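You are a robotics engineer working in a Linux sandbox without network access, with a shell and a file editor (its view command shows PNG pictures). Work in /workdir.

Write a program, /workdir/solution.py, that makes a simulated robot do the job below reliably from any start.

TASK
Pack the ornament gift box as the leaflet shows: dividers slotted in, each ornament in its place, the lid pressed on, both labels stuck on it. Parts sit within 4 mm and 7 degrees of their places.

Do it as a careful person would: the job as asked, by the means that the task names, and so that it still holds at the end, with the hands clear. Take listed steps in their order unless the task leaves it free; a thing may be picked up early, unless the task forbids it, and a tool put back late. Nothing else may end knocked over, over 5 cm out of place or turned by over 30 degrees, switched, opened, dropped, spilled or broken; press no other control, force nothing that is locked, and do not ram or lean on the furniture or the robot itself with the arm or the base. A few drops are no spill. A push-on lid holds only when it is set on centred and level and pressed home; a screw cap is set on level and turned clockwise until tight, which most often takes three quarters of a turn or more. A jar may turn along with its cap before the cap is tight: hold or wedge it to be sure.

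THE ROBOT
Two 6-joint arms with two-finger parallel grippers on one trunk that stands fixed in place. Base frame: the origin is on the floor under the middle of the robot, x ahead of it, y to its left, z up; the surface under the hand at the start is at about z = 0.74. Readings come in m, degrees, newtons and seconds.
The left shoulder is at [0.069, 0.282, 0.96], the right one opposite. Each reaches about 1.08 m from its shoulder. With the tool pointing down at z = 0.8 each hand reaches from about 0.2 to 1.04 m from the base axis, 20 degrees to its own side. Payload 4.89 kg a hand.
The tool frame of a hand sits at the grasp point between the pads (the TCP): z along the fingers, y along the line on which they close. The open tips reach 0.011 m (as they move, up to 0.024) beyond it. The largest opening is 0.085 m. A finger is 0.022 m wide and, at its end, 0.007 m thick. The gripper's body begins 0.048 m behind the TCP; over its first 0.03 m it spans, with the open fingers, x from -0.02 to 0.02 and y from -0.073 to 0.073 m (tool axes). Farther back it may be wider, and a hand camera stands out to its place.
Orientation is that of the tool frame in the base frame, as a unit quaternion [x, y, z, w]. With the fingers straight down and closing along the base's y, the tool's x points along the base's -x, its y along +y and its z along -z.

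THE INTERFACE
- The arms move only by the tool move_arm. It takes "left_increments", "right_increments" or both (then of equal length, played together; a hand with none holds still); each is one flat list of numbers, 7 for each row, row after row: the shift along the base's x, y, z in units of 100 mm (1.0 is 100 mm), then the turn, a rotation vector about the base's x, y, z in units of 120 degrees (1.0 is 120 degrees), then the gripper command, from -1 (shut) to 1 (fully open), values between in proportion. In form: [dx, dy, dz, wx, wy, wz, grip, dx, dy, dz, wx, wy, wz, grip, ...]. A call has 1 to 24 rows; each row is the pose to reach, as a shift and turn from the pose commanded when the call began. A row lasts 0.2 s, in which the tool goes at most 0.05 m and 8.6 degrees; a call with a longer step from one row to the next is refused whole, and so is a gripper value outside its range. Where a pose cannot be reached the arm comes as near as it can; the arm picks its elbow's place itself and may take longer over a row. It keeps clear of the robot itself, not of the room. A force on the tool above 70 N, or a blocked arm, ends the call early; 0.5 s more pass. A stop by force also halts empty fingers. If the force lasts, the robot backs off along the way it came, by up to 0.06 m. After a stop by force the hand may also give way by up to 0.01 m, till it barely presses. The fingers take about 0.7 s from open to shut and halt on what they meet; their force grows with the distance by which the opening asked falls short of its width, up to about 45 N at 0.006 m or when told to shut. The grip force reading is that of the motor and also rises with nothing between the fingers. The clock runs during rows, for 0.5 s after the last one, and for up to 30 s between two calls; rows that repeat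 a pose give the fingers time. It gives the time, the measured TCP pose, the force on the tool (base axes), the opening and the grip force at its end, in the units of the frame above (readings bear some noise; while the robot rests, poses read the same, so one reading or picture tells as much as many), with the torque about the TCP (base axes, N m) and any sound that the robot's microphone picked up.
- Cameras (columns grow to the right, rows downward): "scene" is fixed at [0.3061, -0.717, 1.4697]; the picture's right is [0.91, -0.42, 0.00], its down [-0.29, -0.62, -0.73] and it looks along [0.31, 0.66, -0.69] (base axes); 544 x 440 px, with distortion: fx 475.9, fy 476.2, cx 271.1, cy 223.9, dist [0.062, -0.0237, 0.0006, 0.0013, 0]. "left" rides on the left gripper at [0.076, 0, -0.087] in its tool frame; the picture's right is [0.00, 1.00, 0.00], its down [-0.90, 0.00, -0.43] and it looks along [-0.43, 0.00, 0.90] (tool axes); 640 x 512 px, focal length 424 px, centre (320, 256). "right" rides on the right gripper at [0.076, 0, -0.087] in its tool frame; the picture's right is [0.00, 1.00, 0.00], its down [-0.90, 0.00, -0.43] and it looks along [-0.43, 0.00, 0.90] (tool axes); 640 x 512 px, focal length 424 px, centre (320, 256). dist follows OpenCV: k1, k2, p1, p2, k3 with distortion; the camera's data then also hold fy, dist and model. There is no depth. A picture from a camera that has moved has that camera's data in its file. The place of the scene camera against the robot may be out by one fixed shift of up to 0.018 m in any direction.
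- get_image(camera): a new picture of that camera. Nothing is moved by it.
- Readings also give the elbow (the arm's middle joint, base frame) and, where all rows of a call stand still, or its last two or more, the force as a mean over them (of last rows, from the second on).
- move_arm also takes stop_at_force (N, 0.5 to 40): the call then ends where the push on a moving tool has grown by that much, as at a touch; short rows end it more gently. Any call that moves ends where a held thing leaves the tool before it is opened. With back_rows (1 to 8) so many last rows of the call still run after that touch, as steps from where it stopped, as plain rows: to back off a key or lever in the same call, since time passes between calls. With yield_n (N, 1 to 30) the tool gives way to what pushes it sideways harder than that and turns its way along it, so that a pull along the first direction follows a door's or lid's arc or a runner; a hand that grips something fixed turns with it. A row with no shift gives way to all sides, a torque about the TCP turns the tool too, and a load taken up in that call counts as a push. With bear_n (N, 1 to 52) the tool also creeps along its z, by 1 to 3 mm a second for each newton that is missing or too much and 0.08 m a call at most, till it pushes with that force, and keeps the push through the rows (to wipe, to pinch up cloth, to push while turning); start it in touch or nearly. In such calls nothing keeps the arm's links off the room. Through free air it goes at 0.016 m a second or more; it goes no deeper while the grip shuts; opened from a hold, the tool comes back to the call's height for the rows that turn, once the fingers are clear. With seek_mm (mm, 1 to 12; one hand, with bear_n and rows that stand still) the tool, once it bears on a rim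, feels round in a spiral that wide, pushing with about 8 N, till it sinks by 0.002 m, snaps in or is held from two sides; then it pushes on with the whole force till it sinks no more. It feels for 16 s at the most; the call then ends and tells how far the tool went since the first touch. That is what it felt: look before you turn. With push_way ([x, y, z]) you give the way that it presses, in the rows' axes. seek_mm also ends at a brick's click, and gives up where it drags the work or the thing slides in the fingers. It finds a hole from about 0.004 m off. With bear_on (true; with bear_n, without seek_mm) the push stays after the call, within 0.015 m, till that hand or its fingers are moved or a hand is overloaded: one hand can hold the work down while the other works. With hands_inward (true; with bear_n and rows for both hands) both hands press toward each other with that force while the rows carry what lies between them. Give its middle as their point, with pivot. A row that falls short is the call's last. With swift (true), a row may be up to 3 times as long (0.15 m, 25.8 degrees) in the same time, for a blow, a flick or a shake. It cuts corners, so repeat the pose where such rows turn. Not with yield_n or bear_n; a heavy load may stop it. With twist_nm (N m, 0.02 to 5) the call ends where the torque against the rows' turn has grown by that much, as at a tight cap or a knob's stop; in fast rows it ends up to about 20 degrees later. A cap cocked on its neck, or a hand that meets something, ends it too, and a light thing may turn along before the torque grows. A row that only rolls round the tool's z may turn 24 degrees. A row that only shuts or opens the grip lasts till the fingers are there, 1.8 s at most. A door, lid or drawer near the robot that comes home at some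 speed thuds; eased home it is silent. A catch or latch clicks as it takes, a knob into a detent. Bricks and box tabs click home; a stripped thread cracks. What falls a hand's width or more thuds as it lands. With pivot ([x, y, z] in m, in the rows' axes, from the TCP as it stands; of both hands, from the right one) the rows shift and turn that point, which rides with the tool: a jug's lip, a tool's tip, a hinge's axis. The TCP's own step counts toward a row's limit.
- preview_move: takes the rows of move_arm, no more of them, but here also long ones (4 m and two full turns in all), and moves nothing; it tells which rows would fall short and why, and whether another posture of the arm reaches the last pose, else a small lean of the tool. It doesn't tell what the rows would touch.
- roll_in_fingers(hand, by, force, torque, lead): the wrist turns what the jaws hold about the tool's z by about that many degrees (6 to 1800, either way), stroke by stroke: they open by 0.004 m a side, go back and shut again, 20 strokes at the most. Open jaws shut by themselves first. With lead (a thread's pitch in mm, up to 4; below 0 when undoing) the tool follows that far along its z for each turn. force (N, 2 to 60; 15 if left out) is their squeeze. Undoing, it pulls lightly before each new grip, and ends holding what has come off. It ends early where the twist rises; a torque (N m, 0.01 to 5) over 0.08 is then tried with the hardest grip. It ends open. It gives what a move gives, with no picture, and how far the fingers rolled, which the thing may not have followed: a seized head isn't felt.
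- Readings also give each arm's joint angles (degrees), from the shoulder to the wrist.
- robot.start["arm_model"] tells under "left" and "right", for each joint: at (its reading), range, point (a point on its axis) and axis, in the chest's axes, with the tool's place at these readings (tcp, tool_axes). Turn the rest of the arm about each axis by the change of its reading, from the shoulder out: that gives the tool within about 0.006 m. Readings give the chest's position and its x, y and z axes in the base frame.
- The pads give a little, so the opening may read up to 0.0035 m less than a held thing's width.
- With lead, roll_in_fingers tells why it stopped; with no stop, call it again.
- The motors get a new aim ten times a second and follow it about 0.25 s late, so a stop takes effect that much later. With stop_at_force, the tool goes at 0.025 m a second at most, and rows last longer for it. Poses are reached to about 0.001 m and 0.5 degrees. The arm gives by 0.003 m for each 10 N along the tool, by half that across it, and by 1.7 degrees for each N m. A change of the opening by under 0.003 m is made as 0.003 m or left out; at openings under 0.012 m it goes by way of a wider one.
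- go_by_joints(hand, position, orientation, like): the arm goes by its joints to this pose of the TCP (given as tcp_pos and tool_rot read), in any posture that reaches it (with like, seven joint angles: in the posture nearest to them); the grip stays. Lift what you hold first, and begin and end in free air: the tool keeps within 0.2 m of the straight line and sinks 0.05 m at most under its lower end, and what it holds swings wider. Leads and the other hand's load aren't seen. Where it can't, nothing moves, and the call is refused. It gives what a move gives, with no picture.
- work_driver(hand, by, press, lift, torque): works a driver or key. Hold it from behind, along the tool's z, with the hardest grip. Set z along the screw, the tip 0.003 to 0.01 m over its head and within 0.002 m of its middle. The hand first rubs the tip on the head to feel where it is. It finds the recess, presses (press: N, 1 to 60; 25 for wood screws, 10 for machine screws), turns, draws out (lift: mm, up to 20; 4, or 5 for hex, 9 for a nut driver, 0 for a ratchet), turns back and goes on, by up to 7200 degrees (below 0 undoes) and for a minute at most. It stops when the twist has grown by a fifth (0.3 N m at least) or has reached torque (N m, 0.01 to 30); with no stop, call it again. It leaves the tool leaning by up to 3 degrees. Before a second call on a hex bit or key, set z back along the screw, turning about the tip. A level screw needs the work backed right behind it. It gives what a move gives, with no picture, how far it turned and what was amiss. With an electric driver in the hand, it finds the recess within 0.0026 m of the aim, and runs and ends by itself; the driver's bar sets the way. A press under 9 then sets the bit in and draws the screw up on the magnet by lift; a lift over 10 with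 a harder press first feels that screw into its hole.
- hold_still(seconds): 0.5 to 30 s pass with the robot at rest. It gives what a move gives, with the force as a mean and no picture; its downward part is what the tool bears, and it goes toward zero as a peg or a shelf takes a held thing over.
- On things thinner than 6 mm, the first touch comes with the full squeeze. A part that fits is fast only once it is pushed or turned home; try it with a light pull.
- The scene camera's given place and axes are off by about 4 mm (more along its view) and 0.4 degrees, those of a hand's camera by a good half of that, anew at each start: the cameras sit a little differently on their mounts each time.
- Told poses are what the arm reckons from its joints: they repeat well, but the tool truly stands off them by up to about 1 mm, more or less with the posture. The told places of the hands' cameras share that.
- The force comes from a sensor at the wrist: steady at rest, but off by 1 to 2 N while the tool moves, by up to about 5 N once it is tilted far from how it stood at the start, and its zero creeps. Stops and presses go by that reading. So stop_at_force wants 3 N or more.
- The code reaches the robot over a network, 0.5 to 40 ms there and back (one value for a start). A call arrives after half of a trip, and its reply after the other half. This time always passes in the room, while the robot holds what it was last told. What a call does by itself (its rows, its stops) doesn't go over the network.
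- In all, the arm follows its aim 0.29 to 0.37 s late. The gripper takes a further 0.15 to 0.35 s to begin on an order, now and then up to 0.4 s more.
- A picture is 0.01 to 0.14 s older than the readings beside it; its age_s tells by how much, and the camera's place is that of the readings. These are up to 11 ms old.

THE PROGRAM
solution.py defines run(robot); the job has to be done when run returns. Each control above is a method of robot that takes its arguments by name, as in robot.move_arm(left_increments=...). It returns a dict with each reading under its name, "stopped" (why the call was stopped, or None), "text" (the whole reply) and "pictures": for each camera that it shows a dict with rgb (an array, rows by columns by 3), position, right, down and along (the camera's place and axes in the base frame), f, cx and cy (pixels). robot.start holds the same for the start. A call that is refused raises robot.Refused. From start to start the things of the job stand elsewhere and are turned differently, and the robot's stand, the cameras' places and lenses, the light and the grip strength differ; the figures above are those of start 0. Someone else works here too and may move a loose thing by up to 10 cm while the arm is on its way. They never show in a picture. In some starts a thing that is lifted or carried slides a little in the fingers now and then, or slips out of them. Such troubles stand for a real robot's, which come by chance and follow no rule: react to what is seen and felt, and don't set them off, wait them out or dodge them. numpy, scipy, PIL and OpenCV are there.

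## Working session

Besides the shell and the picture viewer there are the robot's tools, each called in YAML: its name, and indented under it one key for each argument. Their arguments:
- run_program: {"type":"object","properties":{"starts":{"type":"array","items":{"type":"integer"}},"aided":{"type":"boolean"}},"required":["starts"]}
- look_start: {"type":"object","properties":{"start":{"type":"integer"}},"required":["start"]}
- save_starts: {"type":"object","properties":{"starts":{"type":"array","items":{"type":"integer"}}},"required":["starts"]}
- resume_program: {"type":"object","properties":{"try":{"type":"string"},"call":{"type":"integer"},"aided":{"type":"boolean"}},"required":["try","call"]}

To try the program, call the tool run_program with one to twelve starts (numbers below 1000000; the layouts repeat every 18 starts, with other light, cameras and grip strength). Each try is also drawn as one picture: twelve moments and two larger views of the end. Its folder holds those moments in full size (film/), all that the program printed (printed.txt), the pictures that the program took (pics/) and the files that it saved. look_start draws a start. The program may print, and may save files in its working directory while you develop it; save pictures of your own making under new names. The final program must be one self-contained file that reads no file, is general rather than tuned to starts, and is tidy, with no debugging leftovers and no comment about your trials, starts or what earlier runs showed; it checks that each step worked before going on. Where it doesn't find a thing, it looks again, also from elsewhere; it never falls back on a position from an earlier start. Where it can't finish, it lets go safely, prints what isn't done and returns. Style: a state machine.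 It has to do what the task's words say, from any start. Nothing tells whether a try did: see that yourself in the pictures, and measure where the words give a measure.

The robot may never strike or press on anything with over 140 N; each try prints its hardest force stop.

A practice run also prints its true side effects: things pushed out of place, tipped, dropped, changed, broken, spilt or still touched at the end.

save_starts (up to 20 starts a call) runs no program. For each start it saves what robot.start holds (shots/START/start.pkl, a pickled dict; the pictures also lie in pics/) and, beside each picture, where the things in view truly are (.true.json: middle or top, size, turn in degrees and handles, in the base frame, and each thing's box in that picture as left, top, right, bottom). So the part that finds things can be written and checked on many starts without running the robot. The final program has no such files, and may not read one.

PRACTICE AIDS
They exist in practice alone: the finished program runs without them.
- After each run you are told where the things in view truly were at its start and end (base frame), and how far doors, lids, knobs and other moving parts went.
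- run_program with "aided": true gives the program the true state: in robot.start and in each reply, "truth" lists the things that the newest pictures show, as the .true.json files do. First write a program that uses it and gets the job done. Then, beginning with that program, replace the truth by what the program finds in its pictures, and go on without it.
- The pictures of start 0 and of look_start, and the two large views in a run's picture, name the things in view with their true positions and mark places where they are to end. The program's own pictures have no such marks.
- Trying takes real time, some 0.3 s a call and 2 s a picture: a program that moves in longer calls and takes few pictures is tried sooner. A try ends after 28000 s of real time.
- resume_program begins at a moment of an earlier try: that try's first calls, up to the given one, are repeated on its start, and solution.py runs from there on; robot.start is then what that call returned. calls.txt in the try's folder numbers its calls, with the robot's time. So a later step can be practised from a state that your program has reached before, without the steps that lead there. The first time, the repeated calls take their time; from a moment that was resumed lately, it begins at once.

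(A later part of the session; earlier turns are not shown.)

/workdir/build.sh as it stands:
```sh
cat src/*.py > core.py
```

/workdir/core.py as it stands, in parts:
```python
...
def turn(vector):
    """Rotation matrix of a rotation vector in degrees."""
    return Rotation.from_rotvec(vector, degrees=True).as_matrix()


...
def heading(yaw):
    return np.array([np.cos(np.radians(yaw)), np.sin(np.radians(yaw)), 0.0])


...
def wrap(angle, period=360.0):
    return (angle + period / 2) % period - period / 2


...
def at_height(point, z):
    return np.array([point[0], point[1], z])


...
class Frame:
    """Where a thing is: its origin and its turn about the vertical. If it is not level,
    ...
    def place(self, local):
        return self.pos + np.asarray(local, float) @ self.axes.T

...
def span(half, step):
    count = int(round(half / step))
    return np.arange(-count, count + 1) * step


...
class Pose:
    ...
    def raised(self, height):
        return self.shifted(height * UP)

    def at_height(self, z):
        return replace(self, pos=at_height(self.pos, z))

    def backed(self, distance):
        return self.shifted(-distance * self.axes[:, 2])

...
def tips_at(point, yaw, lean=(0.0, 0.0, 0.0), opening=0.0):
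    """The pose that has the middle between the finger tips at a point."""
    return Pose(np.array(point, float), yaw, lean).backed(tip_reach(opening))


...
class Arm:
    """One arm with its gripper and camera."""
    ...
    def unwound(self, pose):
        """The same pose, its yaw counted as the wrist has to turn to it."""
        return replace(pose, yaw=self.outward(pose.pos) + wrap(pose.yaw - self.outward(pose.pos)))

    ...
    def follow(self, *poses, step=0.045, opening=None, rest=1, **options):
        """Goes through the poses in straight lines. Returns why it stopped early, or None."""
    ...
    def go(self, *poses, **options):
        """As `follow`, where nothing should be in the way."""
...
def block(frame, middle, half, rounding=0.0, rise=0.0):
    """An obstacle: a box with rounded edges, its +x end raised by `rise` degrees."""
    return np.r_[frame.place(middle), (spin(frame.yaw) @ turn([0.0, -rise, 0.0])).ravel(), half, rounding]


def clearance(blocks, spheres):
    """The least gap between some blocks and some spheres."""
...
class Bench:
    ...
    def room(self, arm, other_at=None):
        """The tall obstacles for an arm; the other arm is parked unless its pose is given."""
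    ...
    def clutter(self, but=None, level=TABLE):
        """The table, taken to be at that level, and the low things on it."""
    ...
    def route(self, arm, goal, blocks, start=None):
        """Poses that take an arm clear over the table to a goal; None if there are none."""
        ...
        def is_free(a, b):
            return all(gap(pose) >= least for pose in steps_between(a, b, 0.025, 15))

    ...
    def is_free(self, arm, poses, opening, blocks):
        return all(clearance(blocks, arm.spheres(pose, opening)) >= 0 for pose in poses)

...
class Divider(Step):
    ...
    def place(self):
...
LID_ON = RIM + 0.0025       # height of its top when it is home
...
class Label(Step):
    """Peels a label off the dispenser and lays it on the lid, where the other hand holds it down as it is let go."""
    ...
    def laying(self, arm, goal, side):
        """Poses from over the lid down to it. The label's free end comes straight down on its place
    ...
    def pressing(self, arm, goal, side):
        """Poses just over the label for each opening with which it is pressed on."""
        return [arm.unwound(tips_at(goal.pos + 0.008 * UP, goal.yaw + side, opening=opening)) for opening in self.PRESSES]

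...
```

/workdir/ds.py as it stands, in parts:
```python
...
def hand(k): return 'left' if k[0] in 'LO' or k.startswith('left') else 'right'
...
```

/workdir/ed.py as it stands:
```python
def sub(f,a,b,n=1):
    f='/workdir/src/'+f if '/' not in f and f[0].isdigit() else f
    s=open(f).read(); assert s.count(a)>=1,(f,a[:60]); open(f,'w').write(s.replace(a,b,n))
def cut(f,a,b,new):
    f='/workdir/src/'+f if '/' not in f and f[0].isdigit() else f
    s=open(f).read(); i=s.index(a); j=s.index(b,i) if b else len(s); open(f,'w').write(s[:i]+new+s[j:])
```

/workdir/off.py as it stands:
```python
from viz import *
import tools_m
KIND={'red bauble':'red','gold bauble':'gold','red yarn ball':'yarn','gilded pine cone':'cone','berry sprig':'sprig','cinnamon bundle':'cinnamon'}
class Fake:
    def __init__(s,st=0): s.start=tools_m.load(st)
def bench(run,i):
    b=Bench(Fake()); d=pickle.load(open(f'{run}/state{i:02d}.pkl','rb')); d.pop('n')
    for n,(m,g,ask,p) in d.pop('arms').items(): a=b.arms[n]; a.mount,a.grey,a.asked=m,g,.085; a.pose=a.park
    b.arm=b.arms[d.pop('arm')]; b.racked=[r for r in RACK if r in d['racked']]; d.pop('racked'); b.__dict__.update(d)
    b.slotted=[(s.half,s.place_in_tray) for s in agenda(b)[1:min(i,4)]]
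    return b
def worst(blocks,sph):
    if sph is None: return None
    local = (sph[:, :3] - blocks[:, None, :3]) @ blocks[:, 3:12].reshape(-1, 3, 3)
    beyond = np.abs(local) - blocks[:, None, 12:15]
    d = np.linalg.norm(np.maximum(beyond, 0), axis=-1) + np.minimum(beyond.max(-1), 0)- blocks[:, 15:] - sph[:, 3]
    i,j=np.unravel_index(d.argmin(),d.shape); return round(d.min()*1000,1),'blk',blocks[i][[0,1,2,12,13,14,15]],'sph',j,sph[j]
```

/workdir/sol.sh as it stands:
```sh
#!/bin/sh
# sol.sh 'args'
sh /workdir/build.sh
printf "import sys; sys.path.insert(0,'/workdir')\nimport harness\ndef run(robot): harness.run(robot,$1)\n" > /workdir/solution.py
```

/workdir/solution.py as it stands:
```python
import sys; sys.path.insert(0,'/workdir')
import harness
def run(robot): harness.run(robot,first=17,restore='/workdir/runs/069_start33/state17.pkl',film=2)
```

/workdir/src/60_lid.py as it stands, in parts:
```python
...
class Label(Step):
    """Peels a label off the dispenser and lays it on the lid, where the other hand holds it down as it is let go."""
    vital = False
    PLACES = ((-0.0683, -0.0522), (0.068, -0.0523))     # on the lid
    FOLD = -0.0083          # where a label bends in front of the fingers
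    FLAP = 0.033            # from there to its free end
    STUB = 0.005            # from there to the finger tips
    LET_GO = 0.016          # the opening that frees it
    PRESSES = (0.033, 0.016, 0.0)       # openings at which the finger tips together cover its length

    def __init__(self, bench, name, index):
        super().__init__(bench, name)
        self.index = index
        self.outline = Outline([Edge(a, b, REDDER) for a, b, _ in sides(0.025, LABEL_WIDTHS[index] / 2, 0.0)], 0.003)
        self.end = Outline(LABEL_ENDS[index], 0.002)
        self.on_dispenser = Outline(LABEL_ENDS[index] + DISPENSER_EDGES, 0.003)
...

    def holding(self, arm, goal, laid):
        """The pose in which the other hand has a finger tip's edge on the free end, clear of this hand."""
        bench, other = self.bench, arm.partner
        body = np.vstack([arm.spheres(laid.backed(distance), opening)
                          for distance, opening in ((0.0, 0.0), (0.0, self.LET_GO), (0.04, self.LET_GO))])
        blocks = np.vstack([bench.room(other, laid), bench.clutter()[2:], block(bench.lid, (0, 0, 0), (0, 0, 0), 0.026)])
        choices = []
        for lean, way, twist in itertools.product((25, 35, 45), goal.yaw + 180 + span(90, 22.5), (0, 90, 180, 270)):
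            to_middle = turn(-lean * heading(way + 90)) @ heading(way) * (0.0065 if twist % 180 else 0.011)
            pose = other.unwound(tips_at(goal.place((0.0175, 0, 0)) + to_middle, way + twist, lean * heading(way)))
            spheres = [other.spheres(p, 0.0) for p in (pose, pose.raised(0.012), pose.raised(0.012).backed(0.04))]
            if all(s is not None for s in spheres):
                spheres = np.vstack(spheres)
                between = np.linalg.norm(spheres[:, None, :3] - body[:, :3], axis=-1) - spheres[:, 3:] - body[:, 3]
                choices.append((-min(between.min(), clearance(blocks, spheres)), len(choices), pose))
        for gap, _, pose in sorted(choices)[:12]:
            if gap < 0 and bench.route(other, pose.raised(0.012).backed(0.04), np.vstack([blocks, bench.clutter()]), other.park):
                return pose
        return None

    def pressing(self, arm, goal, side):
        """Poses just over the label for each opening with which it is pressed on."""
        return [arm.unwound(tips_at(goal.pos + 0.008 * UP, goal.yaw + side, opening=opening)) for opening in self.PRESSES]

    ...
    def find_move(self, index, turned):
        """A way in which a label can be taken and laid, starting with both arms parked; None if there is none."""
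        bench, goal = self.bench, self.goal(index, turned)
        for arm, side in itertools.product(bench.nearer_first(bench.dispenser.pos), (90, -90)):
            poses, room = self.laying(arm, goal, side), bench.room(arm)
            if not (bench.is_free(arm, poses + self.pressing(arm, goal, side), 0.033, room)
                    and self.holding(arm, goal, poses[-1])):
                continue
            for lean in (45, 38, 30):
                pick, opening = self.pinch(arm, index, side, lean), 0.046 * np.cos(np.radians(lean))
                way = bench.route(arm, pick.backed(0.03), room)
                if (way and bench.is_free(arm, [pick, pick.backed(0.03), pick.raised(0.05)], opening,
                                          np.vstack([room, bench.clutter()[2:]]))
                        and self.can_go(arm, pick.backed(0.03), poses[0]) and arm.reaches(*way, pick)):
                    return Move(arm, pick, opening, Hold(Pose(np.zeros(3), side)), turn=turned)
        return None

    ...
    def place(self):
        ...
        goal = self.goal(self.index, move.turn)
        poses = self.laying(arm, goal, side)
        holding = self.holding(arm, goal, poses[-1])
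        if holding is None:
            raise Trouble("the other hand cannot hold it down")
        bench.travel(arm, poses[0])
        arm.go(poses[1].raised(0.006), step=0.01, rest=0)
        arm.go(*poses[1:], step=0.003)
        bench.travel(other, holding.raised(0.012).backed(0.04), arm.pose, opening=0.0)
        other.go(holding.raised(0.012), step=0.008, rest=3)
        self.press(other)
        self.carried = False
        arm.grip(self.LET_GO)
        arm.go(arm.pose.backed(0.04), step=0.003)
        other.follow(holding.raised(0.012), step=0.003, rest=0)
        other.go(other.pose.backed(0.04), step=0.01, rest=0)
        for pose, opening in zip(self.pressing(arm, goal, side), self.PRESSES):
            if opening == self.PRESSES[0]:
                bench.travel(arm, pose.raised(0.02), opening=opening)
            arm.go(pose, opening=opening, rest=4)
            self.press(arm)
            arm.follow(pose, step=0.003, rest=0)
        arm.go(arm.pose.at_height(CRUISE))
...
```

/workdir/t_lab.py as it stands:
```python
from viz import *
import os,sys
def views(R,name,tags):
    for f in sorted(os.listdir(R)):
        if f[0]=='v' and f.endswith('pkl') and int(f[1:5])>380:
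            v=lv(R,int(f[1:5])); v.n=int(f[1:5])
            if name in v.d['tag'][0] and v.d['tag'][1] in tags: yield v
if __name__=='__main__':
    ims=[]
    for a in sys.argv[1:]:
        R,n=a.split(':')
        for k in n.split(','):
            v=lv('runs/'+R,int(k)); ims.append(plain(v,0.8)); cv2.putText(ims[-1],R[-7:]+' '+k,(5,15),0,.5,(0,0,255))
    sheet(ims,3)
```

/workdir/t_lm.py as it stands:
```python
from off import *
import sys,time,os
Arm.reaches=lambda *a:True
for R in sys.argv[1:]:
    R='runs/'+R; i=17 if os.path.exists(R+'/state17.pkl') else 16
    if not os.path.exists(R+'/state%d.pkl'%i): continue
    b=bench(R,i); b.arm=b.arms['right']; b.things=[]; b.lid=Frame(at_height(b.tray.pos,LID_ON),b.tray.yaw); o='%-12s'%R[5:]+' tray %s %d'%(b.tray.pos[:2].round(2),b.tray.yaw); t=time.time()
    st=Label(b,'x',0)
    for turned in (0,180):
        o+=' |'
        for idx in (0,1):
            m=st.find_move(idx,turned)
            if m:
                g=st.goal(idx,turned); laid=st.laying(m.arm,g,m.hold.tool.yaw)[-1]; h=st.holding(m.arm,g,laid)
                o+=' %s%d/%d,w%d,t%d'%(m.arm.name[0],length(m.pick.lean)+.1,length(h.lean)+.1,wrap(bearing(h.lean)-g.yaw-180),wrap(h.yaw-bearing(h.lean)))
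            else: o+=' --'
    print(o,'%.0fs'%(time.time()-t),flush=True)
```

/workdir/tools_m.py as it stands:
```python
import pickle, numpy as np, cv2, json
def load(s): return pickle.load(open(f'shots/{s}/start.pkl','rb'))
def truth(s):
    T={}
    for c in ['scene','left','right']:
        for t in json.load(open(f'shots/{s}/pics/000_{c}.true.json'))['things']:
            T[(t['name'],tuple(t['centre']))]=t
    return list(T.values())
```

```bash
cd /workdir && cat src/50_steps.py src/70_run.py && cat harness.py && cat t_st.py
```

```text
# ------------------------------------------------------------------ the steps of the job

class State(Enum):
    FIND = "find"           # measure the part from close by
    SEARCH = "search"       # look over the whole table again
    PICK = "pick"
    SET_ASIDE = "set_aside"  # put it down where it can be taken in a better way
    HAND_OVER = "hand_over"
    PLACE = "place"
    CHECK = "check"
    CORRECT = "correct"
    RECOVER = "recover"
    DONE = "done"


@dataclass
class Move:
    """How a part is to be taken and held; with `aside`, it goes there instead of to its place."""
    arm: Arm
    pick: Pose
    opening: float
    hold: Hold
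    aside: Frame = None
    turn: float = 0.0       # of a part that fits both ways round


class Step:
    """One step of the leaflet. Each state is a method that returns the next state."""
    vital = True            # the later steps make no sense without it

    def __init__(self, bench, name):
        self.bench, self.name = bench, name
        self.move = None
        self.flaw = None    # what is amiss with it although it is over

    def search(self):
        self.bench.survey()
        for view in self.bench.views:
            self.bench.note(view)
        return State.FIND

    def recover(self):
        arm = self.bench.arm
        if arm.pose.pos[2] < CRUISE - 0.03:
            arm.follow(arm.pose.backed(0.05), step=0.015)
        if arm.load is not None and arm.holds:
            return State.PLACE
        arm.load = None
        return State.CHECK

    def judge(self, distance, angle):
        """Notes it if the part is too far from its place, in millimetres or degrees."""
        if distance > 4 or abs(angle) > 7:
            self.flaw = f"it seems to be {distance:.0f} mm and {abs(angle):.0f} degrees off its place"

    def let_go(self):
        """Puts down whatever is still held, on a bare part of the table."""
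        bench, arm = self.bench, self.bench.arm
        if arm.load is None or not arm.holds:
            return
        hold = Hold.of(Frame(arm.pose.pos, 0.0), arm.pose)
        blocks = np.vstack([bench.room(arm), bench.clutter()[1:]])
        for spot, yaw in itertools.product(bench.free_spots(), sorted(span(180, 30), key=abs)):
            low = hold.pose(arm, Frame(spot + 0.026 * UP, yaw))
            if bench.is_free(arm, [low], arm.opening + 0.01, blocks) and self.can_go(arm, low.at_height(CRUISE)):
                bench.travel(arm, low.at_height(CRUISE))
                arm.touch(low, 4)
                arm.grip(arm.opening + 0.01)
                arm.go(arm.pose.backed(0.05), step=0.012)
                return
        raise Trouble("there is no room to put it down")

    def grasp_gap(self, arm, pick, opening, width, blocks):
        """How freely a hand can come down to a pick and close there."""
        return min(clearance(blocks, arm.spheres(pose, fingers)) for pose, fingers in (
            (pick, opening), (pick, width), (pick.backed(0.02), opening), (pick.backed(0.05), OPEN)))

    def can_go(self, arm, *goals):
        """Whether an arm can go to these poses one after the other."""
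        path = [arm.pose]
        for goal in goals:
            way = self.bench.route(arm, goal, self.bench.room(arm), path[-1])
            if way is None:
                return False
            path += way
        return True

    def hover(self):
        """Takes the open hand to just over the pick, and a picture from there."""
        self.bench.travel(self.move.arm, self.move.pick.backed(0.05), opening=OPEN, rest=2)
        return self.move.arm.look()

    def come_down(self):
        """Goes on from `hover` to the pick."""
        arm, pick = self.move.arm, self.move.pick
        arm.grip(self.move.opening)
        arm.go(pick.backed(0.035), rest=0)
        if arm.touch(pick, 6) and length(arm.pose.pos - pick.pos) > 0.0045:
            raise Trouble("the fingers met something on the way down")

    def take(self, squeeze, widths, points, radius):
        """Grips the part, which has spheres of that radius round its points."""
        arm = self.move.arm
        arm.squeeze(squeeze, self.move.pick)
        if not arm.holds and squeeze - 0.003 > widths[0]:
            arm.squeeze(squeeze - 0.0032, self.move.pick)
        if not (arm.holds and widths[0] < arm.opening < widths[1]):
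            found = arm.opening
            arm.grip(self.move.opening)
            raise Trouble(f"the fingers closed to {found / MM:.1f} mm")
        arm.load = self.move.hold.load(points, radius)

    def lift(self):
        self.move.arm.go(self.move.pick.backed(0.06), step=0.012, rest=0)

    def show_tray(self, pose, **options):
        """Carries the part to a pose over the tray and measures the tray from there."""
        arm = self.move.arm
        self.bench.travel(arm, pose, rest=2, **options)
        if not arm.holds:
            raise Trouble("it has slipped out of the fingers")
        view = arm.look()
        if not self.bench.track_tray(view):
            arm.go(pose.shifted(-0.05 * heading(pose.yaw)), rest=2)
            behind = arm.look()
            arm.go(pose)
            if not self.bench.track_tray(view, behind):
                self.bench.refind_tray(arm)
                raise Trouble("the tray was not where it had been")
        return view

    def feel_top(self, arm, point, yaw, force):
        """Presses on a point with shut fingers: how much higher than expected it was found."""
        pose = arm.unwound(tips_at(point, yaw))
        self.bench.travel(arm, pose.raised(0.025), opening=0.0, rest=3)
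        met = arm.touch(pose.raised(-0.009), force)
        height = arm.actual.pos[2] - pose.pos[2] if met else -np.inf
        arm.go(pose.raised(0.025), rest=0)
        return height


class Survey(Step):
    """Finds what stands on the table, and each hand camera's error on its mount."""

    def __init__(self, bench):
        super().__init__(bench, "looking over the table")
        self.views = []

    def find(self):
        bench = self.bench
        bench.survey()
        self.views += bench.views
        tray_score, tray = find_tray(self.views)
        leaflet_score, leaflet = find_leaflet(self.views)
        dispenser_score, dispenser = find_dispenser(self.views)
        rack_score, rack = find_rack(self.views, RACK, tray) if tray else (0.0, None)
        if tray_score < 0.25 or min(leaflet_score, dispenser_score, rack_score) < 0.11:
            return State.FIND
        bench.tray, bench.leaflet, bench.dispenser, bench.rack = tray, leaflet, dispenser, rack
        bench.left_wall = find_left_wall(self.views)
        for view in bench.views:
            bench.note(view)
        return State.CHECK

    def check(self):
        bench = self.bench
        for arm in bench.arms.values():
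            views = []
            for side, height in ((-80, 0.19), (-80, 0.06), (80, 0.06), (80, 0.19)):
                yaw = arm.outward(bench.tray.pos) + side
                bench.travel(arm, Pose(bench.tray.pos + height * UP - 0.03 * heading(yaw), yaw), opening=OPEN, rest=2)
                views.append(arm.look())
            shares, frames = zip(*(fit_at_any_depth(view, TRAY_FINE, bench.tray) for view in views))
            mount, frame, error = calibrate(views, TRAY_FINE, frames)
            if min(shares) < 0.55 or error > 0.5 or length(mount[:3]) > 15:
                bench.refind_tray(arm)
                return State.CHECK
            arm.mount, bench.tray = mount, frame
        Lid(bench).measure()
        return State.DONE

    def recover(self):
        return State.FIND


# ------------------------------------------------------------------ the state machine

PATIENCE = {State.SEARCH: 3, State.SET_ASIDE: 4, State.RECOVER: 5}      # visits to a state within one step


def agenda(bench):
    """The steps in the leaflet's order."""
    ornaments = [("pine cone", "cone", 83.7, 24.8, 0), ("yarn ball", "yarn", 84, -24.8, 0),
                 ("gold bauble", "gold", 84, -61.3, 0), ("red bauble", "red", 84, 61.3, 0),
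                 ("cinnamon bundle", "cinnamon", 0, 60.4, 0), ("berry sprig", "sprig", 0, 21.7, 0)]
    return [Survey(bench),
            Divider(bench, "the long divider", RACK[0], 0.0),
            Divider(bench, "the first short divider", RACK[1], 0.0573),
            Divider(bench, "the second short divider", RACK[2], -0.0573),
            *(Ornament(bench, f"the {which} {name}", kind, sign * x, sign * y, yaw + 90 - 90 * sign)
              for name, kind, x, y, yaw in ornaments for which, sign in (("first", 1), ("second", -1))),
            Lid(bench),
            Label(bench, "the price label", 0),
            Label(bench, "the caution label", 1)]


def carry_out(step):
    """Runs a step from state to state. Returns why it could not be done, or None."""
    state, visits, reason = State.FIND, Counter(), "it was not found"
    while state is not State.DONE:
        visits[state] += 1
        if visits[state] > PATIENCE.get(state, 10):
            return reason
        try:
            state = getattr(step, state.value)()
        except Trouble as trouble:
            reason, state = str(trouble), State.RECOVER
            print(f"{step.name}: {reason}")
    return step.flaw


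def run(robot):
    bench = Bench(robot)
    steps, undone = agenda(bench), []
    while steps:
        step = steps.pop(0)
        reason = carry_out(step)
        if reason:
            undone.append(f"{step.name} ({reason})")
            with suppress(Trouble):
                step.let_go()
            if step.vital:
                undone += [later.name for later in steps]
                break
    for arm in (bench.arm, bench.arm.partner):
        with suppress(Trouble):
            if arm.pose.pos[2] < arm.park.pos[2] - 0.05:
                bench.travel(arm, arm.park, arm.partner.pose)
    print("Not done: " + "; ".join(undone) if undone else "The box is packed.")
# development wrapper: logs states, compares with truth when aided
import sys; sys.path.insert(0,'/workdir')
import core, pickle, time, traceback, os, json
from core import *
np.set_printoptions(precision=1,suppress=True,linewidth=200)
KIND={'red bauble':'red','gold bauble':'gold','red yarn ball':'yarn','gilded pine cone':'cone','berry sprig':'sprig','cinnamon bundle':'cinnamon'}
class Spy:
    def __init__(s,robot): s._r=robot; s.n=0; s.pics=0; s.truth=None; s.t=0; s.log=open('moves.txt','w')
    def __getattr__(s,k):
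        v=getattr(s._r,k)
        if k in('move_arm','get_image','preview_move','hold_still'):
            def f(**kw):
                r=v(**kw); s.n+=1
                if k=='get_image': s.truth=r.get('truth'); s.pics+=1
                if k=='preview_move' and 'every row is in reach' not in r['text']: print('      preview',s.n,r['text'][:330].replace('\n',' '))
                if k=='move_arm':
                    s.t=r['time']
                    h='left' if 'left_increments' in kw else 'right'
                    if r['stopped'] and 'as much as was asked' not in r['stopped']: print('      !',s.n,r['stopped'][:90],'w %.1f'%(r[h+'_gripper_width']*1000))
                    print(s.n,h[0],'t%.0f'%s.t,np.array(r[h+'_tcp_pos'])*1000,'F',np.array(r[h+'_ft_force']),'T',np.array(r[h+'_wrist_torque'])*1000,'w %.1f'%(r[h+'_gripper_width']*1000),'rows',len(kw[h+'_increments'])//7,'stop',kw.get('stop_at_force'),(r['stopped'] or '')[:60],file=s.log,flush=True)
                    if r.get('heard'): print('      heard',s.n,r['heard'])
                return r
            return f
        return v
def tframe(x):
    k=KIND.get(x['name']); c=np.array(x['centre'],float)
    return Frame(c,x['yaw']-(90 if k in('cone','sprig') else 0))
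def ttray(spy,b):
    t=[x for x in spy.truth or [] if 'kraft tray' in x['name']]
    return t and Frame(at_height(t[0]['centre'],RIM),b.tray.yaw+wrap(t[0]['yaw']-b.tray.yaw,180))
def run(robot,first=0,restore=None,hook=None,last=99,lost=None,drop=False,film=False,only=None):
    spy=Spy(robot); S={}; real=sys.stdout; sys.stdout=open('log.txt','w',buffering=1)
    look=Arm.look
    def look2(a):
        v=look(a); v.call=spy.n; S['v']=v
        pickle.dump(dict(rgb=v.rgb.astype(np.uint8),f=v.f,cx=v.centre[0],cy=v.centre[1],position=v.told_pos,right=v.told_axes[:,0],down=v.told_axes[:,1],along=v.told_axes[:,2],opening=a.opening,mount=a.mount,grey=a.grey,truth=spy.truth,pose=(a.actual.pos,a.actual.yaw,a.actual.lean),tray=S['b'].tray and (S['b'].tray.pos,S['b'].tray.yaw),tag=S.get('tag')),open('v%04d.pkl'%spy.n,'wb'))
        return v
    Arm.look=look2
    play=Arm._play
    def play2(a,poses,opening,**kw):
        if film and S.get('tag',('',''))[1]=='place' and 'label' in S['tag'][0] and a is S['b'].arm and a.pose.pos[2]<.86 and S['b'].arm.partner.pose.pos[2]<.83:
            if len(poses)>8 and not kw and film==1:
                for k in range(0,len(poses),4):
                    r=play(a,poses[k:k+4],opening); a.look()
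                return r
            if film==3 and kw and opening==0 and a.pose.pos[2]>.8135 and a.pose.pos[2]<.819:
                for p in steps_between(a.pose,poses[-1],.0016,5):
                    r=play(a,[p],opening,**kw); a.look()
                    if r: break
                return r
            r=play(a,poses,opening,**kw); a.look(); return r
        return play(a,poses,opening,**kw)
    Arm._play=play2
    ag=core.agenda
    def agenda2(b):
        S['b']=b; steps=ag(b)
        if restore:
            d=pickle.load(open(restore,'rb')); spy.n=d.pop('n')
            for n,(m,g,ask,p) in d.pop('arms').items(): a=b.arms[n]; a.mount,a.grey,a.asked=m,g,ask; a.pose=pose_from(*a._measured(),p)
            b.arm=b.arms[d.pop('arm')]; b.racked=[r for r in RACK if r in d['racked']]; d.pop('racked'); b.__dict__.update(d)
        if restore: b.slotted=[(s.half,s.place_in_tray) for s in steps[1:min(first,4)]]
        if lost: b.racked=list(RACK[first:]); steps[first].frame=Frame(np.array([*lost,TABLE]),0.)
        if drop:
            for st in steps[1:4]:
                def place(st=st,f=st.place):
                    if hasattr(st,'dropped'): return f()
                    st.dropped=1; arm=st.move.arm; rng=np.random.default_rng(int(abs(b.tray.pos[0])*1e6)+len(b.racked))
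                    goal=st.move.hold.pose(arm,b.in_tray(st.place_in_tray).moved((0,0,st.move.turn))).at_height(CRUISE-.02)
                    b.travel(arm,arm.pose.at_height(CRUISE).toward(goal,rng.uniform(.1,1)),rest=0); l=arm.load; arm.grip(.03); arm.grip(0.); arm.load=l
                    raise Trouble('test drop')
                st.place=place
        for i,st in enumerate(steps):
            st.i=i
            for name in [s.value for s in State if hasattr(st,s.value)]:
                def wrapd(st=st,name=name,f=getattr(st,name)):
                    S['tag']=(st.name,name); print('--',st.name,name,file=spy.log); n0=spy.n; t0=time.process_time()
                    if name=='find' and not hasattr(st,'begun'):
                        st.begun=1; print('#%d %s  @%d t=%.0f'%(st.i,st.name,spy.n,spy.t))
                        d={k:v for k,v in b.__dict__.items() if k not in('arms','arm')}; d['n']=spy.n; d['arm']=b.arm.name; d['arms']={n:(a.mount,a.grey,a.asked,a.pose.yaw) for n,a in b.arms.items()}
                        if st.i: pickle.dump({**d,'views':[slim(v) for v in b.views]},open('state%02d.pkl'%st.i,'wb'))
                    try: r=f()
                    finally: pass
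                    o=''
                    m=st.move
                    if name=='pick' and m: o+=' %s lean %.0f yaw %.0f open %.0f w %.1f %s'%(m.arm.name,length(m.pick.lean),m.pick.yaw,m.opening*1000,m.arm.opening*1000,'ASIDE' if m.aside else '')
                    if name=='find' and isinstance(st,Divider) and st.slot not in b.racked and st.frame:
                        c=st.frame.place((0,0,-.018)); xs=[x for x in spy.truth or [] if x['name'].endswith(' divider')]
                        o+=' LOOSE p%.0f r%.0f z%.0f'%(st.frame.pitch,st.frame.roll,(c[2]-TABLE)*1000)
                        if xs: x=min(xs,key=lambda x:length(c-x['centre'])); o+=' e%.1f t%d'%(length(c-x['centre'])*1000,x['tilt'])
                    if name=='check' and getattr(st,'lying',None): o+=' err %s'%np.array(st.error())
                    if st.i==0 and name=='check': o+=' %s %s lid %s'%(b.arms['left'].mount,b.arms['right'].mount,b.lid)
                    if name=='check' and hasattr(st,'seen'): o+=' seen %.2f %s %.1f'%st.seen
                    if name=='check' and isinstance(st,Label):
                        lid=[x for x in spy.truth or [] if 'lid' in x['name']]; lab=[x for x in spy.truth or [] if ('price','caution')[st.index] in x['name']]
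                        if lid and lab:
                            g=st.goal(st.index,b.label_turn); L=Frame(np.array(lid[0]['centre'],float),g.yaw+wrap(lid[0]['yaw']-g.yaw,180))
                            o+=' LAB %s'%np.r_[(L.local(lab[0]['centre'])[:2]-st.PLACES[st.index])*1000,wrap(lab[0]['yaw']-L.yaw,180)]
                    T=b.tray and ttray(spy,b)
                    if T and name in('check','place'):
                        o+=' trayerr %s'%np.r_[T.local(b.tray.pos)[:2]*1000,b.tray.yaw-T.yaw]
                        if isinstance(st,Ornament) and name=='check':
                            g=b.in_tray(st.place_in_tray); G=Frame(T.place((*st.place_in_tray[:2],0)),T.yaw+st.place_in_tray[3]); sg=np.array([1,np.sign(st.place_in_tray[1])])
                            xs=[x for x in spy.truth if KIND.get(x['name'])==st.kind and length(flat(G.local(x['centre'])))<.03]
                            for x in xs: o+=' TRUE %s tilt %s'%(np.r_[((x['centre']-G.pos)@spin(T.yaw))[:2]*1000*sg,0 if st.kind in BALLS else wrap(tframe(x).yaw-G.yaw,180 if st.kind=='cinnamon' else 360)],x['tilt'])
                    if hook: o+=hook(st,name,r,spy,S) or ''
                    print('   %s>%s @%d cpu %.0f%s'%(name,r.value,spy.n,time.process_time()-t0,o))
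                    return r
                setattr(st,name,wrapd)
        return [steps[i] for i in only] if only else steps[first:last+1]
    core.agenda=agenda2
    try: core.run(spy)
    except Exception: traceback.print_exc(file=sys.stdout)
    finally: core.agenda=ag; Arm.look=look; Arm._play=play
    print('calls',spy.n,'pics',spy.pics,'t',spy.t); sys.stdout=real; L=open('log.txt').read().splitlines(); print('\n'.join(L[-2:])[-400:])
def slim(v):
    import copy; w=copy.copy(v); w.__dict__.pop('colours',None); w.rgb=v.rgb.astype(np.uint8); return w
import re,sys,glob
for R in sorted(glob.glob('runs/%s_*'%sys.argv[1])):
    L=open(R+'/moves.txt').read().split('-- ')
    seen=re.findall(r'seen \S+ (\[.*?\] \S+)',open(R+'/log.txt').read()); k=0
    for part in L:
        if re.match(r'the (price|caution) label place',part):
            o=[]
            for l in part.splitlines()[1:]:
                m=re.match(r'(\d+) (\w) t\d+ \[(.*?)\] F \[(.*?)\] T \[(.*?)\] w (\S+) rows (\d+) stop (\S+)',l)
                if m: o.append((int(m[1]),m[2],float(m[3].split()[2]),float(m[4].split()[2]),float(m[6]),m[8]))
            I=[j for j,x in enumerate(o) if x[5]=='10']
            if I: print(R[5:],part[4:9],seen[k:k+1],'@%d'%o[I[0]][0],' '.join('T%.1f>%.1f/%.0fN'%(o[i][2]-810.5,o[i+1][2]-810.5,o[i+1][3]) for i in I[:4] if i+1<len(o)))
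            k+=1
```

```bash
cd /workdir && sh build.sh; cat > t_hold.py <<'E'
from off import *
import sys,os
Arm.reaches=lambda *a:True
R='runs/'+sys.argv[1]; i=17 if os.path.exists(R+'/state17.pkl') else 16
b=bench(R,i); b.arm=b.arms['right']; b.things=[]; b.lid=Frame(at_height(b.tray.pos,LID_ON),b.tray.yaw)
print(b.tray.pos,b.tray.yaw,b.dispenser.pos,b.dispenser.yaw)
st=Label(b,'x',0)
for turned in (0,180):
  for idx in (0,1):
    goal=st.goal(idx,turned)
    for arm in b.arms.values():
      for side in (90,-90):
        poses=st.laying(arm,goal,side); laid=poses[-1]; other=arm.partner
        ok=b.is_free(arm,poses+st.pressing(arm,goal,side),.033,b.room(arm))
        if not ok: print(turned,idx,arm.name,side,'notfree'); continue
        ss=[arm.spheres(laid.backed(d),o) for d,o in ((0,0),(0,.016),(.04,.016))]
        if any(s is None for s in ss): print(turned,idx,arm.name,side,'none'); continue
        body=np.vstack(ss); best=[]
        for lean, way, twist in itertools.product((25, 35, 45,55), goal.yaw + 180 + span(90, 22.5), (0, 90, 180, 270)):
            to_middle = turn(-lean * heading(way + 90)) @ heading(way) * (0.0065 if twist % 180 else 0.011)
            pose = other.unwound(tips_at(goal.place((0.0175, 0, 0)) + to_middle, way + twist, lean * heading(way)))
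            spheres = [other.spheres(p, 0.0) for p in (pose, pose.raised(0.012), pose.raised(0.012).backed(0.04))]
            if all(s is not None for s in spheres):
                spheres = np.vstack(spheres)
                bt = np.linalg.norm(spheres[:, None, :3] - body[:, :3], axis=-1) - spheres[:, 3:] - body[:, 3]
                a,c=np.unravel_index(bt.argmin(),bt.shape)
                best.append((round(bt.min()*1000,1),lean,int(wrap(way-goal.yaw-180)),twist,a%(len(spheres)//3),c%len(ss[0]),c//len(ss[0]),round(clearance(b.room(other,laid),spheres)*1000)))
        print(turned,idx,arm.name,side,sorted(best)[::-1][:2])
E
python3 t_hold.py 067_start18; grep -n "def tip_reach" -A4 src/*.py
```

```text
[ 0.675 -0.016  0.784] 86.46808805142543 [ 0.509 -0.189  0.78 ] 18.806968688964844
0 0 left 90 notfree
0 0 left -90 notfree
0 0 right 90 notfree
0 0 right -90 [(np.float64(3.7), 55, 0, 90, np.int64(79), np.int64(28), np.int64(1), 29), (np.float64(3.2), 45, 0, 270, np.int64(10), np.int64(46), np.int64(1), 22)]
0 1 left 90 [(np.float64(-0.6), 55, 90, 270, np.int64(52), np.int64(105), np.int64(1), 3), (np.float64(-0.6), 55, 90, 90, np.int64(109), np.int64(105), np.int64(1), 3)]
0 1 left -90 [(np.float64(-2.0), 55, 90, 270, np.int64(118), np.int64(116), np.int64(0), -2), (np.float64(-5.4), 55, 90, 0, np.int64(107), np.int64(116), np.int64(0), -5)]
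0 1 right 90 [(np.float64(3.7), 55, 0, 90, np.int64(61), np.int64(99), np.int64(1), 29), (np.float64(3.2), 45, 0, 90, np.int64(63), np.int64(99), np.int64(1), 22)]
0 1 right -90 [(np.float64(3.7), 55, 0, 90, np.int64(61), np.int64(10), np.int64(1), 29), (np.float64(3.2), 45, 0, 90, np.int64(63), np.int64(10), np.int64(1), 22)]
180 0 left 90 [(np.float64(3.7), 55, 0, 270, np.int64(35), np.int64(90), np.int64(1), 29), (np.float64(3.7), 55, 0, 90, np.int64(97), np.int64(63), np.int64(1), 29)]
180 0 left -90 notfree
180 0 right 90 [(np.float64(-0.6), 55, -67, 270, np.int64(45), np.int64(81), np.int64(1), 3), (np.float64(-0.6), 55, -67, 90, np.int64(62), np.int64(81), np.int64(1), 3)]
180 0 right -90 [(np.float64(0.3), 55, -45, 270, np.int64(45), np.int64(19), np.int64(1), 4), (np.float64(-0.6), 55, -67, 270, np.int64(45), np.int64(28), np.int64(1), 14)]
180 1 left 90 [(np.float64(3.7), 55, 0, 270, np.int64(35), np.int64(90), np.int64(1), 29), (np.float64(3.2), 45, 0, 270, np.int64(10), np.int64(63), np.int64(1), 22)]
180 1 left -90 [(np.float64(3.7), 55, 0, 270, np.int64(35), np.int64(19), np.int64(1), 29), (np.float64(3.2), 45, 0, 270, np.int64(46), np.int64(10), np.int64(1), 22)]
180 1 right 90 [(np.float64(-2.0), 55, -90, 90, np.int64(118), np.int64(116), np.int64(0), -2), (np.float64(-5.4), 55, -90, 180, np.int64(111), np.int64(116), np.int64(0), -5)]
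180 1 right -90 [(np.float64(-0.6), 55, -67, 270, np.int64(45), np.int64(28), np.int64(1), 11), (np.float64(-0.6), 55, -67, 90, np.int64(62), np.int64(28), np.int64(1), 11)]
src/10_geometry.py:89:def tip_reach(opening):
src/10_geometry.py-90-    """How far the finger tips stand out beyond the TCP."""
src/10_geometry.py-91-    return float(np.interp(opening, [0.0, 0.02, 0.035, 0.05, 0.065, 0.085],
src/10_geometry.py-92-                           [0.024, 0.0238, 0.0227, 0.0207, 0.0176, 0.011]))
src/10_geometry.py-93-
```

```bash
cd /workdir && python3 - <<'E'
from ed import *
cut('src/60_lid.py','    def holding(self, arm, goal, laid):','    def pressing(self',
'''    def holding(self, arm, goal, laid):
        """The pose in which the other hand has a finger tip's edge on the free end, clear of this hand."""
        bench, other = self.bench, arm.partner
        body = np.vstack([arm.spheres(pose, opening) for pose, opening in (
            (laid, 0.0), (laid, self.LET_GO), (laid.backed(0.03), self.LET_GO))])
        blocks = np.vstack([bench.room(other, laid), block(bench.lid, (0, 0, 0), (0, 0, 0), 0.026)])
        choices = []
        for lean, way, twist in itertools.product((20, 30, 40), goal.yaw + 180 + span(90, 15), (0, 90, 180, 270)):
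            to_middle = turn(-lean * heading(way + 90)) @ heading(way) * (0.0065 if twist % 180 else 0.011)
            pose = other.unwound(tips_at(goal.place((0.0185, 0, 0)) + to_middle, way + twist, lean * heading(way)))
            spheres = [other.spheres(p, 0.0) for p in (pose, pose.raised(0.01), pose.raised(0.01).backed(0.04))]
            if all(s is not None for s in spheres):
                spheres = np.vstack(spheres)
                between = np.linalg.norm(spheres[:, None, :3] - body[:, :3], axis=-1) - spheres[:, 3:] - body[:, 3]
                choices.append((-min(between.min(), clearance(blocks, spheres)), len(choices), pose))
        blocks = np.vstack([blocks, bench.clutter()])
        for overlap, _, pose in sorted(choices)[:12]:
            if overlap < 0 and bench.route(other, pose.raised(0.01).backed(0.04), blocks, other.park):
                return pose
        return None

''')
sub('src/60_lid.py','LET_GO = 0.016 ','LET_GO = 0.014 ')
sub('src/60_lid.py','''            if not (bench.is_free(arm, poses + self.pressing(arm, goal, side), 0.033, room)
                    and self.holding(arm, goal, poses[-1])):''','''            if not (bench.is_free(arm, poses + [poses[-1].backed(0.03)] + self.pressing(arm, goal, side), 0.033, room)
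                    and self.holding(arm, goal, poses[-1])):''')
sub('src/60_lid.py','holding.raised(0.012).backed(0.04), arm.pose','holding.raised(0.01).backed(0.04), arm.pose')
sub('src/60_lid.py','other.go(holding.raised(0.012), step','other.go(holding.raised(0.01), step')
sub('src/60_lid.py','other.follow(holding.raised(0.012), step','other.follow(holding.raised(0.01), step')
sub('src/60_lid.py','arm.go(arm.pose.backed(0.04), step=0.003)','arm.go(arm.pose.backed(0.03), step=0.003)')
E
sh build.sh; L="067_start18 052_start1 069_start2 069_start3 052_start4 052_start5 069_start24 062_start25 052_start8 061_start9 062_start28 067_start29 067_start30 069_start31 069_start32 069_start15 070_start16 061_start17"; echo $L > layouts.txt; (python3 t_lm.py $(echo $L | cut -d' ' -f1-9) > tmp/a.txt 2>&1 & python3 t_lm.py $(echo $L | cut -d' ' -f10-) > tmp/b.txt 2>&1; wait); cat tmp/a.txt tmp/b.txt
```

```text
067_start18  tray [ 0.68 -0.02] 86 | r45/40,w0,t90 r38/40,w0,t90 | l45/40,w0,t89 l45/40,w0,t-90 13s
052_start1   tray [ 0.71 -0.04] 88 | r45/40,w0,t89 r45/40,w0,t89 | l45/40,w0,t90 l45/40,w0,t-90 12s
069_start2   tray [0.46 0.02] 174 | r30/40,w0,t90 l45/40,w0,t90 | r30/40,w0,t90 l45/40,w0,t90 11s
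069_start3   tray [ 0.44 -0.06] 94 | r30/40,w0,t-90 r30/40,w0,t-89 | l45/40,w0,t-90 l45/40,w0,t-89 17s
052_start4   tray [ 0.56 -0.  ] 46 | r45/40,w0,t89 r45/40,w0,t90 | r45/40,w-15,t90 r45/40,w-15,t-89 11s
052_start5   tray [ 0.64 -0.03] 127 | r45/40,w0,t90 r45/40,w0,t89 | l45/40,w0,t90 l45/40,w0,t90 9s
069_start24  tray [ 0.63 -0.04] 170 | r45/40,w0,t-89 r45/40,w0,t-89 | r45/40,w0,t90 l45/40,w0,t-90 11s
062_start25  tray [0.66 0.02] 89 | r45/40,w0,t-90 r45/40,w0,t90 | l45/40,w0,t-90 l45/40,w0,t-90 14s
052_start8   tray [ 0.66 -0.02] 3 | r45/40,w15,t90 -- | -- r45/40,w0,t89 6s
061_start9   tray [ 0.58 -0.05] 1 | r45/40,w0,t90 l45/40,w0,t90 | r45/40,w0,t90 r45/40,w0,t90 11s
062_start28  tray [ 0.52 -0.01] 123 | r45/40,w0,t-89 r45/40,w0,t90 | l45/40,w0,t-89 l45/40,w0,t90 13s
067_start29  tray [ 0.42 -0.06] 175 | l45/40,w0,t90 l45/40,w0,t90 | l45/40,w0,t89 l45/40,w0,t90 15s
067_start30  tray [ 0.55 -0.07] 82 | r38/40,w0,t90 r30/40,w0,t90 | l45/40,w0,t-90 l45/40,w0,t-90 11s
069_start31  tray [0.62 0.01] 76 | r38/40,w0,t89 r45/40,w0,t90 | l38/40,w0,t-90 l45/40,w0,t89 11s
069_start32  tray [ 0.61 -0.06] 110 | r45/40,w0,t90 r45/40,w0,t-90 | l45/40,w0,t-89 l45/40,w0,t-89 12s
069_start15  tray [ 0.44 -0.08] 141 | r38/40,w0,t-89 r45/40,w0,t90 | r38/40,w0,t90 l45/40,w0,t90 15s
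070_start16  tray [0.39 0.05] 173 | r45/40,w0,t90 r38/40,w0,t90 | r45/40,w0,t90 r38/40,w0,t90 8s
061_start17  tray [ 0.58 -0.  ] 166 | r45/40,w0,t90 r45/40,w0,t90 | r45/40,w0,t89 l45/40,w0,t89 9s
```

```bash
cd /workdir; sh sol.sh "only=(0,16,17,18),film=2"; cat t_film3.py
```

```text
from t_lab import *
R='runs/'+sys.argv[1]; ims=[]
for f in sorted(os.listdir(R)):
    if f[0]=='v' and f.endswith('pkl'):
        v=lv(R,int(f[1:5]))
        if sys.argv[2] not in v.d['tag'][0] or v.d['tag'][1]!='place' or v.pose.pos[2]>.85: continue
        tip=v.pose.pos+v.pose.axes[:,2]*tip_reach(v.d['opening']); c=v.project(tip).astype(int)
        im=plain(v)[c[1]-65:c[1]+75,c[0]-130:c[0]+130]; im=cv2.resize(im,None,fx=1.5,fy=1.5,interpolation=cv2.INTER_CUBIC)
        lab=[x for x in v.truth or [] if sys.argv[2] in x['name']]
        cv2.putText(im,'%s z%.1f w%.0f'%(f[1:5],(tip[2]-LID_ON)*1000,v.d['opening']*1000),(5,15),0,.5,(0,255,255)); ims.append(im)
        if lab: print(f[1:5],((lab[0]['centre']-tip)@spin(lab[0]['yaw'])*1000).round(1),lab[0]['tilt'],np.array(lab[0]['size'])*1000)
a=int(sys.argv[3]) if len(sys.argv)>3 else 0
sheet(ims[a:a+16],4)
```

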